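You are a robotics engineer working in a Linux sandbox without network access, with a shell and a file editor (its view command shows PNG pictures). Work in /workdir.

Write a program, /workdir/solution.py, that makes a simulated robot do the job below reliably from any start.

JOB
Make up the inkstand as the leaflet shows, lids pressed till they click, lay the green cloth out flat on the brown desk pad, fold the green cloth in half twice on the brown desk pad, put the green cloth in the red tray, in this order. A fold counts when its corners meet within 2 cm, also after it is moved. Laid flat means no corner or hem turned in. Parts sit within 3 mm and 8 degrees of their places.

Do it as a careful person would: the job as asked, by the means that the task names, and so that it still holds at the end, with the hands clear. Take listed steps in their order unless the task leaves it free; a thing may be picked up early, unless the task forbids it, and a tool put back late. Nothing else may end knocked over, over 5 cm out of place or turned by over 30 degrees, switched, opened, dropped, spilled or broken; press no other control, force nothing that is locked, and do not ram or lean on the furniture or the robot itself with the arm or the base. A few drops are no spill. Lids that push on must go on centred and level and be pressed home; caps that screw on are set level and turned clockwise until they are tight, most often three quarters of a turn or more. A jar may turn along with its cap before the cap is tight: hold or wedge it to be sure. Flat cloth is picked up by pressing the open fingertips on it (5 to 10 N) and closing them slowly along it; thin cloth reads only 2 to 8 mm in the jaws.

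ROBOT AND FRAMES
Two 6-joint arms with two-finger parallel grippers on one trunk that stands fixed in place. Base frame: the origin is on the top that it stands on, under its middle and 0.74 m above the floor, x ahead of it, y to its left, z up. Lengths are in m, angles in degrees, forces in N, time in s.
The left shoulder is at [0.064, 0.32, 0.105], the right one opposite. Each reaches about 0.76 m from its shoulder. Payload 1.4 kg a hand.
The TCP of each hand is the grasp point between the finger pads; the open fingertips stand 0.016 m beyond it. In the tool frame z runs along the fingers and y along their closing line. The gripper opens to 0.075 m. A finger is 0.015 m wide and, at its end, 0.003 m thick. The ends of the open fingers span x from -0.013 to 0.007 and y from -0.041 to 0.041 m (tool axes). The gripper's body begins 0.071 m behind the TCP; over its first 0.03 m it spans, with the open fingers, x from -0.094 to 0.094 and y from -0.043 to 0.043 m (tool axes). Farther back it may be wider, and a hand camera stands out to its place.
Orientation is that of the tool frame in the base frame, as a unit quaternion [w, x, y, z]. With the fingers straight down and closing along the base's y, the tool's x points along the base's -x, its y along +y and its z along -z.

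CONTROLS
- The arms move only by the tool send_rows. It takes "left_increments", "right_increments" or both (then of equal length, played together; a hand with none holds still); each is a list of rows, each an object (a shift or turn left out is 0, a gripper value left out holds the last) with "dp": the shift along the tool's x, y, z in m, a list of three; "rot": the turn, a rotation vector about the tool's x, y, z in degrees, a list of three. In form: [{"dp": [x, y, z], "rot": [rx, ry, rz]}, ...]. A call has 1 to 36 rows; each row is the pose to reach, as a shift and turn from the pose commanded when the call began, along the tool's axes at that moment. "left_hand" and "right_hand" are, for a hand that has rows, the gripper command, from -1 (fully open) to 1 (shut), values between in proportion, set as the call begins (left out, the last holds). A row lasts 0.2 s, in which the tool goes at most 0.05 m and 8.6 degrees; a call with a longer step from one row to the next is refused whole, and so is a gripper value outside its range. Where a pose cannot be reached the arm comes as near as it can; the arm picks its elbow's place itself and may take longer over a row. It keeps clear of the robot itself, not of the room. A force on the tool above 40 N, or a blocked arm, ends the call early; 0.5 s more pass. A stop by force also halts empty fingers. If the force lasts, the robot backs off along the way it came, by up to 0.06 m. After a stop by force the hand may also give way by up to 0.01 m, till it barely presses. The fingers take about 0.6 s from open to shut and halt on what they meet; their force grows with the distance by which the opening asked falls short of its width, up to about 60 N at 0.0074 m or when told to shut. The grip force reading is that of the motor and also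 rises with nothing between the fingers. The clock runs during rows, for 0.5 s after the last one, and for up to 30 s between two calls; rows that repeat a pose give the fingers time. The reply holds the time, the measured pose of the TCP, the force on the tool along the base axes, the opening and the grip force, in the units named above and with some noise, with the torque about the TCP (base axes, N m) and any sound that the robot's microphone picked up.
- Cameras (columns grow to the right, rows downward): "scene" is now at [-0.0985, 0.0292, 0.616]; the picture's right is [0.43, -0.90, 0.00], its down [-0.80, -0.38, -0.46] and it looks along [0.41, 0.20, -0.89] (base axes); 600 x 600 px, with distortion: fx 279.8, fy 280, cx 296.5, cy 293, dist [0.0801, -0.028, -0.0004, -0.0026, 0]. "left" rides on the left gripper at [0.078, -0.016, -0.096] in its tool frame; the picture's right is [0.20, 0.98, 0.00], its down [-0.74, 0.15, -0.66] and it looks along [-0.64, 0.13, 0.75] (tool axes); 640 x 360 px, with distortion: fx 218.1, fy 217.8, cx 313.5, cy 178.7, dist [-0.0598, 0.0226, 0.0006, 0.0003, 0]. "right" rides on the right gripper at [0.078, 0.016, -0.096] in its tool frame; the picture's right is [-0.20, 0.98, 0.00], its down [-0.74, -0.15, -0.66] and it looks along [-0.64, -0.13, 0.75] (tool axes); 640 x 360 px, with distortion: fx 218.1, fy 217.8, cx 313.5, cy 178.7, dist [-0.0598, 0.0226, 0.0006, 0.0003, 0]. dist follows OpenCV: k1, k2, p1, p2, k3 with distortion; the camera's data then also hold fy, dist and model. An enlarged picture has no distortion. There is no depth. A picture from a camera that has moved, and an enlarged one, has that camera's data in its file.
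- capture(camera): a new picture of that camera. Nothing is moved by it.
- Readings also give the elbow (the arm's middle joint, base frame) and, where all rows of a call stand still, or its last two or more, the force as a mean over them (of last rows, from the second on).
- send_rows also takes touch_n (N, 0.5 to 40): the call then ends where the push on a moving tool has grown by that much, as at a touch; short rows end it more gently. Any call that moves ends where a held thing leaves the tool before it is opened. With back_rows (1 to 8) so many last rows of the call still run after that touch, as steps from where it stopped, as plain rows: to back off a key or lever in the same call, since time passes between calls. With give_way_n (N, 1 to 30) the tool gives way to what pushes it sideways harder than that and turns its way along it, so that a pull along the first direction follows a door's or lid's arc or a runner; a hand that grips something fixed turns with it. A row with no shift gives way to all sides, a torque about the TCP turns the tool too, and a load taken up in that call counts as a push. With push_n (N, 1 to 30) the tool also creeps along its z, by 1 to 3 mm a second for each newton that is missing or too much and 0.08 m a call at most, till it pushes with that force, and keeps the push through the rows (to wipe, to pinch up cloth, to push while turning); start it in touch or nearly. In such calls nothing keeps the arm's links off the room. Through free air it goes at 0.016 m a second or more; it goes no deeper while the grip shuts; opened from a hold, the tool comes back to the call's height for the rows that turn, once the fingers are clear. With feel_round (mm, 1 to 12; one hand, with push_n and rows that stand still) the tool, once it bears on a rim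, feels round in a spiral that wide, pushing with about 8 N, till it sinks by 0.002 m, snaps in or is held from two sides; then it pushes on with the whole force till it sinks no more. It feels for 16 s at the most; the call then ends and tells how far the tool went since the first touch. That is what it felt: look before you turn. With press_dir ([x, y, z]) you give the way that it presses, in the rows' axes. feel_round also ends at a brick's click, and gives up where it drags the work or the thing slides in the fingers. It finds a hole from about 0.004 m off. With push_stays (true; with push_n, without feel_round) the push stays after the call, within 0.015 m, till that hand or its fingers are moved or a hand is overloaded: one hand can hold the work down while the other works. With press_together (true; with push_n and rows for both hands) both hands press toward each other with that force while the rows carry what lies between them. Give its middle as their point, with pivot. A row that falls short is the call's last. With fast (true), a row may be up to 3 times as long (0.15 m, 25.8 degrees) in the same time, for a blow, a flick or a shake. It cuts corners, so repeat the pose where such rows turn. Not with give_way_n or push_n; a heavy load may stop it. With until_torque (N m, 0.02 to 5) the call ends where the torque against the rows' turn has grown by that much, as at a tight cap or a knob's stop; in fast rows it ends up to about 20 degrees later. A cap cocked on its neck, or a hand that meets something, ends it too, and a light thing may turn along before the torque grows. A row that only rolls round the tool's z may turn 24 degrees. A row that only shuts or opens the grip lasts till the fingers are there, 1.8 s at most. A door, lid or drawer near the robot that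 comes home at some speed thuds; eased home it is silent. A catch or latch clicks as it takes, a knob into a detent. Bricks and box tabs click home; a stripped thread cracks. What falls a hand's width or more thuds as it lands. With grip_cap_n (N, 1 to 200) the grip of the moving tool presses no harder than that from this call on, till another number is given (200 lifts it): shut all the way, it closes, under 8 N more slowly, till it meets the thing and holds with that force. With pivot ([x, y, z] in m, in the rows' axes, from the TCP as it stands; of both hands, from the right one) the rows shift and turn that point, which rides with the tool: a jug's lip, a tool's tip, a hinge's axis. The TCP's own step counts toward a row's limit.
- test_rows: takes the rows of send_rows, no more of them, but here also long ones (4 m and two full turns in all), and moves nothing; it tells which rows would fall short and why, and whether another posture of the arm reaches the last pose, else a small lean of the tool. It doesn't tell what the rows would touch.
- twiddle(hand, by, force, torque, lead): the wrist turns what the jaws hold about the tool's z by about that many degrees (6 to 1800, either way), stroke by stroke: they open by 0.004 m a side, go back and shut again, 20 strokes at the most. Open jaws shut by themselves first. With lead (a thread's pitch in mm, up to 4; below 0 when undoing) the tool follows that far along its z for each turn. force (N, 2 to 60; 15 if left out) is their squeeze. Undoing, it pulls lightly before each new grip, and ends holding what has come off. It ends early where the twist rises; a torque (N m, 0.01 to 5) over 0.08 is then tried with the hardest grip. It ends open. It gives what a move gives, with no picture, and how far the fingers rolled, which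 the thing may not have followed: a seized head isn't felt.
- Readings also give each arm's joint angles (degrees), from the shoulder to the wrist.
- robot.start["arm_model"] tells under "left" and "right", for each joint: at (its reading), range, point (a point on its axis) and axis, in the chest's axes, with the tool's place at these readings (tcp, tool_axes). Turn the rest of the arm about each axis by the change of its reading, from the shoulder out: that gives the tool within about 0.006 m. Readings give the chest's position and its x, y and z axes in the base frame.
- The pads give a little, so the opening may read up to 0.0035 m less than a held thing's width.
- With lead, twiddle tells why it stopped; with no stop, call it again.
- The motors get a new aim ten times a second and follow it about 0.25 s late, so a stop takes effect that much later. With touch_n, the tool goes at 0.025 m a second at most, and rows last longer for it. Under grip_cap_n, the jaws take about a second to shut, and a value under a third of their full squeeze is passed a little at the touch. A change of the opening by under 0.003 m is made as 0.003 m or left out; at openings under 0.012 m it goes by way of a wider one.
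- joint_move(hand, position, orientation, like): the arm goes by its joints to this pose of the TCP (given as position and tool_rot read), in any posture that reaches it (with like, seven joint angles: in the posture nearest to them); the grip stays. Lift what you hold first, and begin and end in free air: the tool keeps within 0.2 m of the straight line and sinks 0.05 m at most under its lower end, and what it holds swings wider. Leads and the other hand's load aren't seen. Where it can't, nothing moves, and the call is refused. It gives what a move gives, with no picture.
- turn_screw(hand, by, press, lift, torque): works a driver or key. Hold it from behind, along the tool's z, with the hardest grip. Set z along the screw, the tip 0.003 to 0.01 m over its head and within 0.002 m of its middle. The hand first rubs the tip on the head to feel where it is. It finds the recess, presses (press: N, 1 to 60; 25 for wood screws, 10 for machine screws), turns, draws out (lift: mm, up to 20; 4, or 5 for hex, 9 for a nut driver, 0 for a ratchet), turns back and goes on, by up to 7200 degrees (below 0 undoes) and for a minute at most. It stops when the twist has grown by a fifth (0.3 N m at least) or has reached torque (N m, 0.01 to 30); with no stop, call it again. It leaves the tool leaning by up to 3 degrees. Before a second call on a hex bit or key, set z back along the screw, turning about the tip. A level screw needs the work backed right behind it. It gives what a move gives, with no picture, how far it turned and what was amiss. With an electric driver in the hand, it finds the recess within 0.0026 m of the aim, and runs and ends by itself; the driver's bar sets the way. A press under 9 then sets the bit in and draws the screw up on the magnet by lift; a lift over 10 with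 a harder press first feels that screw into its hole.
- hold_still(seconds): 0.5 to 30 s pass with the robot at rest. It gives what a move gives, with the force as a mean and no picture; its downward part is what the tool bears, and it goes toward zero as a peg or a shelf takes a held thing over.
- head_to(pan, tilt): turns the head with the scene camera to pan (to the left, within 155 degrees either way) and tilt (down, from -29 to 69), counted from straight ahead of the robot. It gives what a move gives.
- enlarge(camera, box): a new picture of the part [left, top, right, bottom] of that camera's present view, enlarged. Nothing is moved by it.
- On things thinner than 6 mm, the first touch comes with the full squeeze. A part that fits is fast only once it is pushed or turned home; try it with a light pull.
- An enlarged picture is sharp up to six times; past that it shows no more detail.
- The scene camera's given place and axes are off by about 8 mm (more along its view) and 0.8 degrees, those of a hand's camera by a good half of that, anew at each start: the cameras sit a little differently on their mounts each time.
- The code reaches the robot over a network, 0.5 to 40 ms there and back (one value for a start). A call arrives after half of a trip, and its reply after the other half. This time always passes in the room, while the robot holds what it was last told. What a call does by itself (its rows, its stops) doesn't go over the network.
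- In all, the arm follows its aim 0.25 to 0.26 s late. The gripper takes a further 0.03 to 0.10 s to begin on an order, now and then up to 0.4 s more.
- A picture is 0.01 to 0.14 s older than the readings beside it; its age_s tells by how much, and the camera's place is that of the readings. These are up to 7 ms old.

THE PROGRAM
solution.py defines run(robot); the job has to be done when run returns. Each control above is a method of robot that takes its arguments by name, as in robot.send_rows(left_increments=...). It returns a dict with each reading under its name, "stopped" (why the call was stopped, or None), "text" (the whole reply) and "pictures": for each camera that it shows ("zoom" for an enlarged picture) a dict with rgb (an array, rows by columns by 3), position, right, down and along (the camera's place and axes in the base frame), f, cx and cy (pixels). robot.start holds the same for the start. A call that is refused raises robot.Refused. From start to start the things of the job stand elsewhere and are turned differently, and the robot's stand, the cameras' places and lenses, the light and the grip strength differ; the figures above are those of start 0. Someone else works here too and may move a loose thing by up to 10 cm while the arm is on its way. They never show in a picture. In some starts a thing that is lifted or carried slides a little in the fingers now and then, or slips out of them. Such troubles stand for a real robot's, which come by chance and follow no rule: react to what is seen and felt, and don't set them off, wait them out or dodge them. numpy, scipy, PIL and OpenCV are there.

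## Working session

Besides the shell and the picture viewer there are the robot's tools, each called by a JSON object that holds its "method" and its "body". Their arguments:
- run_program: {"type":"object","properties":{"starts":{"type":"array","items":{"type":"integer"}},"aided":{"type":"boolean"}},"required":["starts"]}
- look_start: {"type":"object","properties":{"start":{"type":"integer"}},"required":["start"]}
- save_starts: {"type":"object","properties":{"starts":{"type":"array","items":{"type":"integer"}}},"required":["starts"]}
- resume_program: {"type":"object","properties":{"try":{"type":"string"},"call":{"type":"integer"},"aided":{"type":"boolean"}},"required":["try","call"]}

Start 0 reads:
t: 0.0
left_position: [0.0865, 0.6423, 0.1318]
left_tool_rot: [-0.001, -0.001, 1.0, 0.004]
left_ft_force: [-0.2, -0.6, -0.3]
left_wrist_torque: [0.01, 0.0, -0.01]
left_width: 0.0751
left_finger_force: 0.1
left_joint angles: [-78.3, 16.8, 0.0, 83.8, 79.1, 90.2, -78.1]
left_elbow: [0.0801, 0.3939, 0.3582]
right_position: [0.3989, -0.2978, 0.131]
right_tool_rot: [0.003, 0.0, 1.0, 0.002]
right_ft_force: [-1.5, -0.3, -0.1]
right_wrist_torque: [-0.03, 0.0, -0.04]
right_width: 0.0751
right_finger_force: 0.1
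right_joint angles: [0.3, 24.9, 0.0, 72.8, 82.1, 89.8, 0.3]
right_elbow: [0.1909, -0.299, 0.3451]
chest position: [0.0001, 0.0001, 0.1051]
chest axes: [[1.0, 0.0, 0.0], [0.0, 1.0, 0.0], [0.0, 0.0, 1.0]]
head pan, tilt: [25.5, 62.9]
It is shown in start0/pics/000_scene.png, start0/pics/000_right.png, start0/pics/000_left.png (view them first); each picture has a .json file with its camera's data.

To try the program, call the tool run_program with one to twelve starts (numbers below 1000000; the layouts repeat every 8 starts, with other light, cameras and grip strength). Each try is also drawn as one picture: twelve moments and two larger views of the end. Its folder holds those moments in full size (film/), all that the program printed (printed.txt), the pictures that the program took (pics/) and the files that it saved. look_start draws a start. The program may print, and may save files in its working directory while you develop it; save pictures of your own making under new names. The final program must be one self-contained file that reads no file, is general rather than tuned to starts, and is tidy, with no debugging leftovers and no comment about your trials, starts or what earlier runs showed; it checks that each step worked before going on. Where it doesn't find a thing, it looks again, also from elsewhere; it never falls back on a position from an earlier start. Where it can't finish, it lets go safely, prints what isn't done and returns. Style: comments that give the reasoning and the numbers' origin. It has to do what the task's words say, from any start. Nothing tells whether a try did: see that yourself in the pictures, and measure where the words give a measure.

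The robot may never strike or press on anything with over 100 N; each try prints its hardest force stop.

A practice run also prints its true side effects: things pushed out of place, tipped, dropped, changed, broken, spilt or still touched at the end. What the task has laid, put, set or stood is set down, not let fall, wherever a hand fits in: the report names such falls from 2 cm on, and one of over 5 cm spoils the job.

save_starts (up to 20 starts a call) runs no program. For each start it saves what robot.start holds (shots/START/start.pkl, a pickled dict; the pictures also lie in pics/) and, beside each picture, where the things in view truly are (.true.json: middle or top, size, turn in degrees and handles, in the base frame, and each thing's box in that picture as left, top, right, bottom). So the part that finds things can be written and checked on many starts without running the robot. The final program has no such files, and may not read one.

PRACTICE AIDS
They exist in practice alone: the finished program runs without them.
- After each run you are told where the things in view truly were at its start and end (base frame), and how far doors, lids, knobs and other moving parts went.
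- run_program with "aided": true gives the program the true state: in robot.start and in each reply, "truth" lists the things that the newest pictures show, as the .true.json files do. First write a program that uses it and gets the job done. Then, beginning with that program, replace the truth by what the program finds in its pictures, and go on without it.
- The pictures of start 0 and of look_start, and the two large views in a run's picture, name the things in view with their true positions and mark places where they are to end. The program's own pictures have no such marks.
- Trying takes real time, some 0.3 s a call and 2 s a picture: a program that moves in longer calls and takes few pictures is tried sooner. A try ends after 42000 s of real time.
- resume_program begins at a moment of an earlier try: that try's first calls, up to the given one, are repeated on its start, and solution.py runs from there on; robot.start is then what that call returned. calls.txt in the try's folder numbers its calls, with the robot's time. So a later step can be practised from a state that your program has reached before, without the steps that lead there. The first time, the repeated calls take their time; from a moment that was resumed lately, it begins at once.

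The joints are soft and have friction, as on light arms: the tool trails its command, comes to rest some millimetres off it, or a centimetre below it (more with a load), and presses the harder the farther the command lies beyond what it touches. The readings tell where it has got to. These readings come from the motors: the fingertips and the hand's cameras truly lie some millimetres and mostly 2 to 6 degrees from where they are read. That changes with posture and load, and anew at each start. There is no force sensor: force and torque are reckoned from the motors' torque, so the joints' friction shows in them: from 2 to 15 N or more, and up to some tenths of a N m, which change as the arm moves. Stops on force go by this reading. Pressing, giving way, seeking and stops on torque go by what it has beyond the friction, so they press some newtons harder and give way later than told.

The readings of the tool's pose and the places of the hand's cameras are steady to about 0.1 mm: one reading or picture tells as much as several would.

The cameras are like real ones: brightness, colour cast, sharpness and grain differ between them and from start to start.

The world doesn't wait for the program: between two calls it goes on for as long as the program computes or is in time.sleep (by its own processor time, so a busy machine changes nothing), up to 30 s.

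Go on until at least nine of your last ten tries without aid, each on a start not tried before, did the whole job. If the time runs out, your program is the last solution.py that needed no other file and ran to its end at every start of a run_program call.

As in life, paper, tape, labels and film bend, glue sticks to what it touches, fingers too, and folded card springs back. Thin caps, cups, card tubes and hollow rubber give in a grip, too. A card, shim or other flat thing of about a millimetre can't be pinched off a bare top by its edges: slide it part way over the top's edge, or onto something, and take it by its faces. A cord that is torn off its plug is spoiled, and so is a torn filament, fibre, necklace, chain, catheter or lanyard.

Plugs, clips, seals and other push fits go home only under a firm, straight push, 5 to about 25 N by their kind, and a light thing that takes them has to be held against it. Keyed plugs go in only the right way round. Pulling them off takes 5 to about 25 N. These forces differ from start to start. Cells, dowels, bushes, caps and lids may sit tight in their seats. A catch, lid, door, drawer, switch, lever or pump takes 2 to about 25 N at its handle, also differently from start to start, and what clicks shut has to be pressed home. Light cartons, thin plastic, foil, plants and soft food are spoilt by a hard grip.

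```bash
cd /workdir && ls -laR . | head -50 && cat start0/pics/*.json
```

```text
.:
total 16
drwxr-xr-x  4 agent agent 4096 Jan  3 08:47 .
drwxr-xr-x 22 root  root  4096 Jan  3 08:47 ..
drwxr-xr-x  2 agent agent 4096 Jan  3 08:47 pics
drwxr-xr-x  3 agent agent 4096 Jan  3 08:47 start0

./pics:
total 8
drwxr-xr-x 2 agent agent 4096 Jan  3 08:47 .
drwxr-xr-x 4 agent agent 4096 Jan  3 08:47 ..

./start0:
total 12
drwxr-xr-x 3 agent agent 4096 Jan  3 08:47 .
drwxr-xr-x 4 agent agent 4096 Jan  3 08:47 ..
drwxr-xr-x 2 agent agent 4096 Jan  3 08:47 pics

./start0/pics:
total 1164
drwxr-xr-x 2 agent agent   4096 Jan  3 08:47 .
drwxr-xr-x 3 agent agent   4096 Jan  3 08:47 ..
-rw-r--r-- 1 agent agent    275 Jan  1  1970 000_left.json
-rw-r--r-- 1 agent agent 304921 Jan  1  1970 000_left.png
-rw-r--r-- 1 agent agent    275 Jan  1  1970 000_right.json
-rw-r--r-- 1 agent agent 312964 Jan  1  1970 000_right.png
-rw-r--r-- 1 agent agent    276 Jan  1  1970 000_scene.json
-rw-r--r-- 1 agent agent 546475 Jan  1  1970 000_scene.png
{"position": [0.0082, 0.6258, 0.2281], "right": [-0.2057, 0.9786, 0.0083], "down": [0.7397, 0.1499, 0.6561], "along": [0.6408, 0.141, -0.7547], "f": 218.1, "cx": 313.5, "cy": 178.7, "fy": 217.8, "dist": [-0.0598, 0.0226, 0.0006, 0.0003, 0], "model": "radial", "age_s": 0.017}{"position": [0.3198, -0.2814, 0.2296], "right": [0.2033, 0.9791, 0.0049], "down": [0.7359, -0.156, 0.659], "along": [0.646, -0.1304, -0.7522], "f": 218.1, "cx": 313.5, "cy": 178.7, "fy": 217.8, "dist": [-0.0598, 0.0226, 0.0006, 0.0003, 0], "model": "radial", "age_s": 0.019}{"position": [-0.0985, 0.0292, 0.616], "right": [0.4298, -0.9029, 0.0], "down": [-0.8035, -0.3824, -0.4563], "along": [0.412, 0.1961, -0.8898], "f": 279.8, "cx": 296.5, "cy": 293.0, "fy": 280.0, "dist": [0.0801, -0.028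, -0.0004, -0.0026, 0], "model": "radial", "age_s": 0.034}
```

View /workdir/start0/pics/000_scene.png

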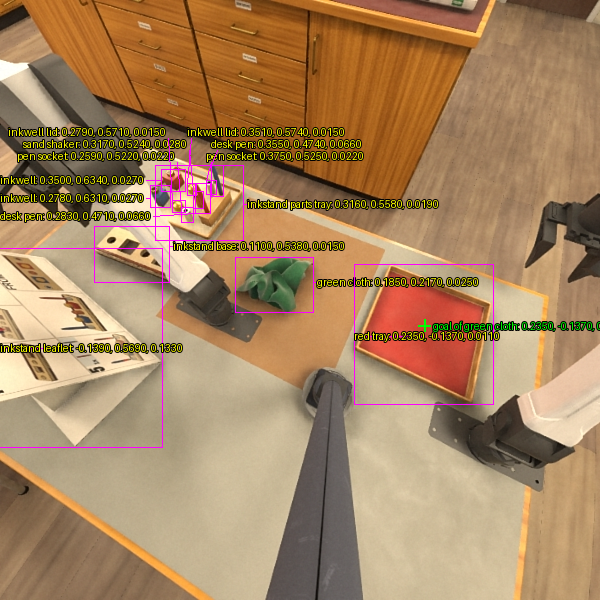

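View /workdir/start0/pics/000_right.png

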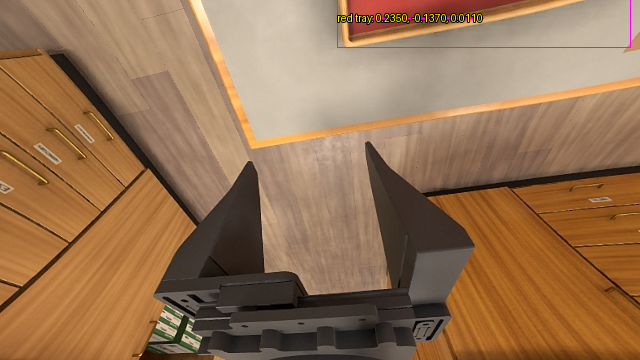

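View /workdir/start0/pics/000_left.png

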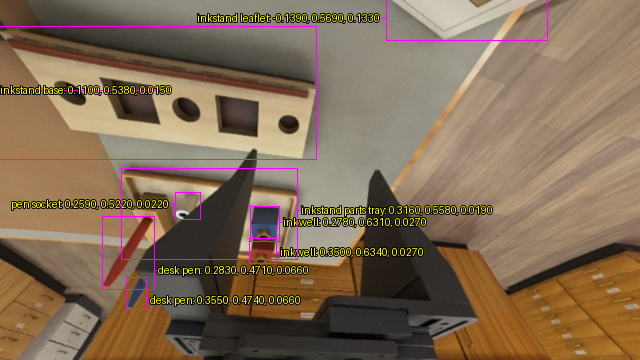

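{"method": "save_starts", "body": {"starts": [0,1,2,3,4,5,6,7,8,9,10,11,12,13,14,15]}}

```text
shots/0: start.pkl, pics/000_scene.true.json, pics/000_right.true.json, pics/000_left.true.json
shots/1: start.pkl, pics/000_scene.true.json, pics/000_right.true.json, pics/000_left.true.json
shots/2: start.pkl, pics/000_scene.true.json, pics/000_right.true.json, pics/000_left.true.json
shots/3: start.pkl, pics/000_scene.true.json, pics/000_right.true.json, pics/000_left.true.json
shots/4: start.pkl, pics/000_scene.true.json, pics/000_right.true.json, pics/000_left.true.json
shots/5: start.pkl, pics/000_scene.true.json, pics/000_right.true.json, pics/000_left.true.json
shots/6: start.pkl, pics/000_scene.true.json, pics/000_right.true.json, pics/000_left.true.json
shots/7: start.pkl, pics/000_scene.true.json, pics/000_right.true.json, pics/000_left.true.json
shots/8: start.pkl, pics/000_scene.true.json, pics/000_right.true.json, pics/000_left.true.json
shots/9: start.pkl, pics/000_scene.true.json, pics/000_right.true.json, pics/000_left.true.json
shots/10: start.pkl, pics/000_scene.true.json, pics/000_right.true.json, pics/000_left.true.json
shots/11: start.pkl, pics/000_scene.true.json, pics/000_right.true.json, pics/000_left.true.json
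shots/12: start.pkl, pics/000_scene.true.json, pics/000_right.true.json, pics/000_left.true.json
shots/13: start.pkl, pics/000_scene.true.json, pics/000_right.true.json, pics/000_left.true.json
shots/14: start.pkl, pics/000_scene.true.json, pics/000_right.true.json, pics/000_left.true.json
shots/15: start.pkl, pics/000_scene.true.json, pics/000_right.true.json, pics/000_left.true.json
```

{"method": "look_start", "body": {"start": 0}}

```text
t: 0.0
left_position: [0.0865, 0.6423, 0.1318]
left_tool_rot: [-0.001, -0.001, 1.0, 0.004]
left_ft_force: [-0.2, -0.6, -0.3]
left_wrist_torque: [0.01, 0.0, -0.01]
left_width: 0.0751
left_finger_force: 0.1
left_joint angles: [-78.3, 16.8, 0.0, 83.8, 79.1, 90.2, -78.1]
left_elbow: [0.0801, 0.3939, 0.3582]
right_position: [0.3989, -0.2978, 0.131]
right_tool_rot: [0.003, 0.0, 1.0, 0.002]
right_ft_force: [-1.5, -0.3, -0.1]
right_wrist_torque: [-0.03, 0.0, -0.04]
right_width: 0.0751
right_finger_force: 0.1
right_joint angles: [0.3, 24.9, 0.0, 72.8, 82.1, 89.8, 0.3]
right_elbow: [0.1909, -0.299, 0.3451]
chest position: [0.0001, 0.0001, 0.1051]
chest axes: [[1.0, 0.0, 0.0], [0.0, 1.0, 0.0], [0.0, 0.0, 1.0]]
head pan, tilt: [25.5, 62.9]
pictures: runs/002_start0/pics/000_scene.png, runs/002_start0/pics/000_right.png, runs/002_start0/pics/000_left.png
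```

```bash
cd /workdir && nproc && free -g && python3 -c "import cv2,scipy,numpy,sys;print(cv2.__version__,scipy.__version__,numpy.__version__,sys.version)"; pip list 2>/dev/null | head -50; ls -R shots/0 runs; cat shots/0/pics/000_scene.true.json; python3 -c "
import pickle
d=pickle.load(open('shots/0/start.pkl','rb'))
for k,v in d.items():
    if k=='pictures':
        for c,p in v.items(): print(c,{a:(b if a!='rgb' else b.shape) for a,b in p.items()})
    else: print(k,':',v)
"
```

```text
2
               total        used        free      shared  buff/cache   available
Mem:               3           0           3           0           0           3
Swap:              0           0           0
4.12.0 1.16.1 2.3.5 3.13.15 (main, Aug  5 2026, 12:25:43) [GCC 15.3.0]
runs:
002_start0

runs/002_start0:
pics

runs/002_start0/pics:
000_left.json
000_left.png
000_right.json
000_right.png
000_scene.json
000_scene.png

shots/0:
pics
start.pkl

shots/0/pics:
000_left.json
000_left.png
000_left.true.json
000_right.json
000_right.png
000_right.true.json
000_scene.json
000_scene.png
000_scene.true.json
{"time_s": 0.0, "things": [{"name": "inkstand base", "centre": [0.11, 0.538, 0.015], "size": [0.236, 0.08, 0.03], "yaw": 94.0, "tilt": 0, "foot_top_z": [0.0, 0.03], "box": [94, 226, 169, 282]}, {"name": "inkwell", "centre": [0.278, 0.631, 0.027], "size": [0.038, 0.038, 0.043], "yaw": 97.0, "tilt": 0, "foot_top_z": [0.005, 0.048], "box": [150, 185, 170, 207]}, {"name": "pen socket", "centre": [0.375, 0.525, 0.022], "size": [0.02, 0.02, 0.034], "yaw": 92.0, "tilt": 0, "foot_top_z": [0.005, 0.039], "box": [206, 180, 216, 194]}, {"name": "desk pen", "centre": [0.355, 0.474, 0.066], "size": [0.012, 0.012, 0.122], "yaw": 92.0, "tilt": 0, "foot_top_z": [0.005, 0.127], "box": [211, 165,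 223, 196]}, {"name": "inkwell", "centre": [0.35, 0.634, 0.027], "size": [0.038, 0.038, 0.043], "yaw": 88.0, "tilt": 0, "foot_top_z": [0.005, 0.048], "box": [161, 169, 185, 191]}, {"name": "pen socket", "centre": [0.259, 0.522, 0.022], "size": [0.02, 0.02, 0.034], "yaw": 92.0, "tilt": 0, "foot_top_z": [0.005, 0.039], "box": [181, 207, 193, 222]}, {"name": "desk pen", "centre": [0.283, 0.471, 0.066], "size": [0.012, 0.012, 0.122], "yaw": 92.0, "tilt": 0, "foot_top_z": [0.005, 0.127], "box": [195, 183, 210, 213]}, {"name": "sand shaker", "centre": [0.317, 0.524, 0.028], "size": [0.024, 0.024, 0.045], "yaw": 92.0, "tilt": 0, "foot_top_z": [0.005, 0.05], "box": [193, 191, 203, 208]}, {"name": "inkwell lid", "centre": [0.351, 0.574, 0.015], "size": [0.028, 0.028, 0.019], "yaw": 92.0, "tilt": 0, "foot_top_z": [0.005, 0.024], "box": [187, 183, 196, 195]}, {"name": "inkwell lid", "centre": [0.279, 0.571, 0.015], "size": [0.028, 0.028, 0.019], "yaw": 92.0, "tilt": 0, "foot_top_z": [0.005, 0.024], "box": [172, 200, 185, 212]}, {"name": "green cloth", "centre": [0.185, 0.217, 0.025], "corners": [[0.128, 0.3, 0.001], [0.128, 0.157, 0.008], [0.276, 0.157, 0.006], [0.256, 0.236, 0.001]], "top_z": 0.092, "own_corners": [[0.276, 0.157, 0.006], [0.256, 0.236, 0.001], [0.128, 0.3, 0.001], [0.152, 0.144, 0.001]], "lies_open": 0.18, "box": [235, 257, 313, 312]}, {"name": "brown desk pad", "top": [0.2, 0.215, 0.0], "size": [0.42, 0.42], "yaw": 90.0}, {"name": "red tray inside", "top": [0.235, -0.137, 0.005], "size": [0.226, 0.226], "yaw": 90.0}, {"name": "inkstand leaflet", "centre": [-0.139, 0.569, 0.133], "size": [0.42, 0.193, 0.265], "yaw": 78.0, "tilt": 0, "foot_top_z": [0.0, 0.265], "box": [-24, 248, 162, 447]}, {"name": "red tray", "centre": [0.235, -0.137, 0.011], "size": [0.24, 0.24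, 0.022], "yaw": 90.0, "tilt": 0, "foot_top_z": [0.0, 0.022], "box": [354, 264, 493, 404]}, {"name": "inkstand parts tray", "centre": [0.316, 0.558, 0.019], "size": [0.23, 0.19, 0.037], "yaw": 92.0, "tilt": 0, "foot_top_z": [0.0, 0.037], "box": [155, 165, 243, 240]}]}stopped : None
text : t: 0.0
left_position: [0.0865, 0.6423, 0.1318]
left_tool_rot: [-0.001, -0.001, 1.0, 0.004]
left_ft_force: [-0.2, -0.6, -0.3]
left_wrist_torque: [0.01, 0.0, -0.01]
left_width: 0.0751
left_finger_force: 0.1
left_joint angles: [-78.3, 16.8, 0.0, 83.8, 79.1, 90.2, -78.1]
left_elbow: [0.0801, 0.3939, 0.3582]
right_position: [0.3989, -0.2978, 0.131]
right_tool_rot: [0.003, 0.0, 1.0, 0.002]
right_ft_force: [-1.5, -0.3, -0.1]
right_wrist_torque: [-0.03, 0.0, -0.04]
right_width: 0.0751
right_finger_force: 0.1
right_joint angles: [0.3, 24.9, 0.0, 72.8, 82.1, 89.8, 0.3]
right_elbow: [0.1909, -0.299, 0.3451]
chest position: [0.0001, 0.0001, 0.1051]
chest axes: [[1.0, 0.0, 0.0], [0.0, 1.0, 0.0], [0.0, 0.0, 1.0]]
head pan, tilt: [25.5, 62.9]
t : 0.0
left_position : [0.0865, 0.6423, 0.1318]
left_tool_rot : [-0.001, -0.001, 1.0, 0.004]
left_ft_force : [-0.2, -0.6, -0.3]
left_wrist_torque : [0.01, 0.0, -0.01]
left_width : 0.0751
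left_finger_force : 0.1
left_joint angles : [-78.3, 16.8, 0.0, 83.8, 79.1, 90.2, -78.1]
left_elbow : [0.0801, 0.3939, 0.3582]
right_position : [0.3989, -0.2978, 0.131]
right_tool_rot : [0.003, 0.0, 1.0, 0.002]
right_ft_force : [-1.5, -0.3, -0.1]
right_wrist_torque : [-0.03, 0.0, -0.04]
right_width : 0.0751
right_finger_force : 0.1
right_joint angles : [0.3, 24.9, 0.0, 72.8, 82.1, 89.8, 0.3]
right_elbow : [0.1909, -0.299, 0.3451]
chest position : [0.0001, 0.0001, 0.1051]
chest axes : [[1.0, 0.0, 0.0], [0.0, 1.0, 0.0], [0.0, 0.0, 1.0]]
head pan, tilt : [25.5, 62.9]
scene {'position': array([-0.0985,  0.0292,  0.616 ]), 'right': array([ 0.4298, -0.9029,  0.    ]), 'down': array([-0.8035, -0.3824, -0.4563]), 'along': array([ 0.412 ,  0.1961, -0.8898]), 'f': 279.8, 'cx': 296.5, 'cy': 293.0, 'fy': 280.0, 'dist': array([ 0.0801, -0.028 , -0.0004, -0.0026,  0.    ]), 'model': 'radial', 'age_s': 0.034, 'rgb': (600, 600, 3)}
right {'position': array([ 0.3198, -0.2814,  0.2296]), 'right': array([0.2033, 0.9791, 0.0049]), 'down': array([ 0.7359, -0.156 ,  0.659 ]), 'along': array([ 0.646 , -0.1304, -0.7522]), 'f': 218.1, 'cx': 313.5, 'cy': 178.7, 'fy': 217.8, 'dist': array([-0.0598,  0.0226,  0.0006,  0.0003,  0.    ]), 'model': 'radial', 'age_s': 0.019, 'rgb': (360, 640, 3)}
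left {'position': array([0.0082, 0.6258, 0.2281]), 'right': array([-0.2057,  0.9786,  0.0083]), 'down': array([0.7397, 0.1499, 0.6561]), 'along': array([ 0.6408,  0.141 , -0.7547]), 'f': 218.1, 'cx': 313.5, 'cy': 178.7, 'fy': 217.8, 'dist': array([-0.0598,  0.0226,  0.0006,  0.0003,  0.    ]), 'model': 'radial', 'age_s': 0.017, 'rgb': (360, 640, 3)}
arm_model : {'left': {'at': [-78.27, 16.78, 0.0, 83.77, 79.06, 90.17, -78.13], 'range': [[-148.0, 173.0], [-88.0, 118.0], [0.0, 0.0], [2.0, 175.0], [-88.0, 88.0], [2.0, 178.0], [-118.0, 118.0]], 'point': [[0.06, 0.3, -0.0409], [0.0641, 0.3196, 0.0], [0.0641, 0.3196, 0.0], [0.0796, 0.3942, 0.2528], [0.1308, 0.6408, 0.2669], [0.1389, 0.68, 0.1932], [0.1308, 0.6416, 0.1576]], 'axis': [[0.0, 0.0, -1.0], [-0.9791, 0.2033, 0.0], [0.0, 0.0, 0.0], [-0.9791, 0.2033, 0.0], [-0.9791, 0.2033, 0.0], [0.2033, 0.9791, 0.0067], [0.0016, -0.0072, 1.0]], 'slides': [False, False, False, False, False, False, False], 'tcp': [0.0866, 0.6424, 0.0267], 'tool_axes': [[-1.0, -0.0023, 0.0016], [-0.0023, 1.0, 0.0072], [-0.0016, 0.0072, -1.0]]}, 'right': {'at': [0.26, 24.87, 0.0, 72.78, 82.07, 89.82, 0.31], 'range': [[-148.0, 173.0], [-88.0, 118.0], [0.0, 0.0], [2.0, 175.0], [-88.0, 88.0], [2.0, 178.0], [-118.0, 118.0]], 'point': [[0.06, -0.3, -0.0409], [0.08, -0.2999, 0.0], [0.08, -0.2999, 0.0], [0.191, -0.2994, 0.2396], [0.4418, -0.2982, 0.2664], [0.4817, -0.2981, 0.1926], [0.4424, -0.2981, 0.1571]], 'axis': [[0.0, 0.0, 1.0], [-0.0046, 1.0, 0.0], [0.0, 0.0, 0.0], [-0.0046, 1.0, 0.0], [-0.0046, 1.0, 0.0], [-1.0, -0.0046, -0.0049], [0.0049, 0.0032, -1.0]], 'slides': [False, False, False, False, False, False, False], 'tcp': [0.399, -0.2977, 0.0259], 'tool_axes': [[-1.0, 0.0008, -0.0049], [0.0008, 1.0, 0.0032], [0.0049, 0.0032, -1.0]]}}
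```

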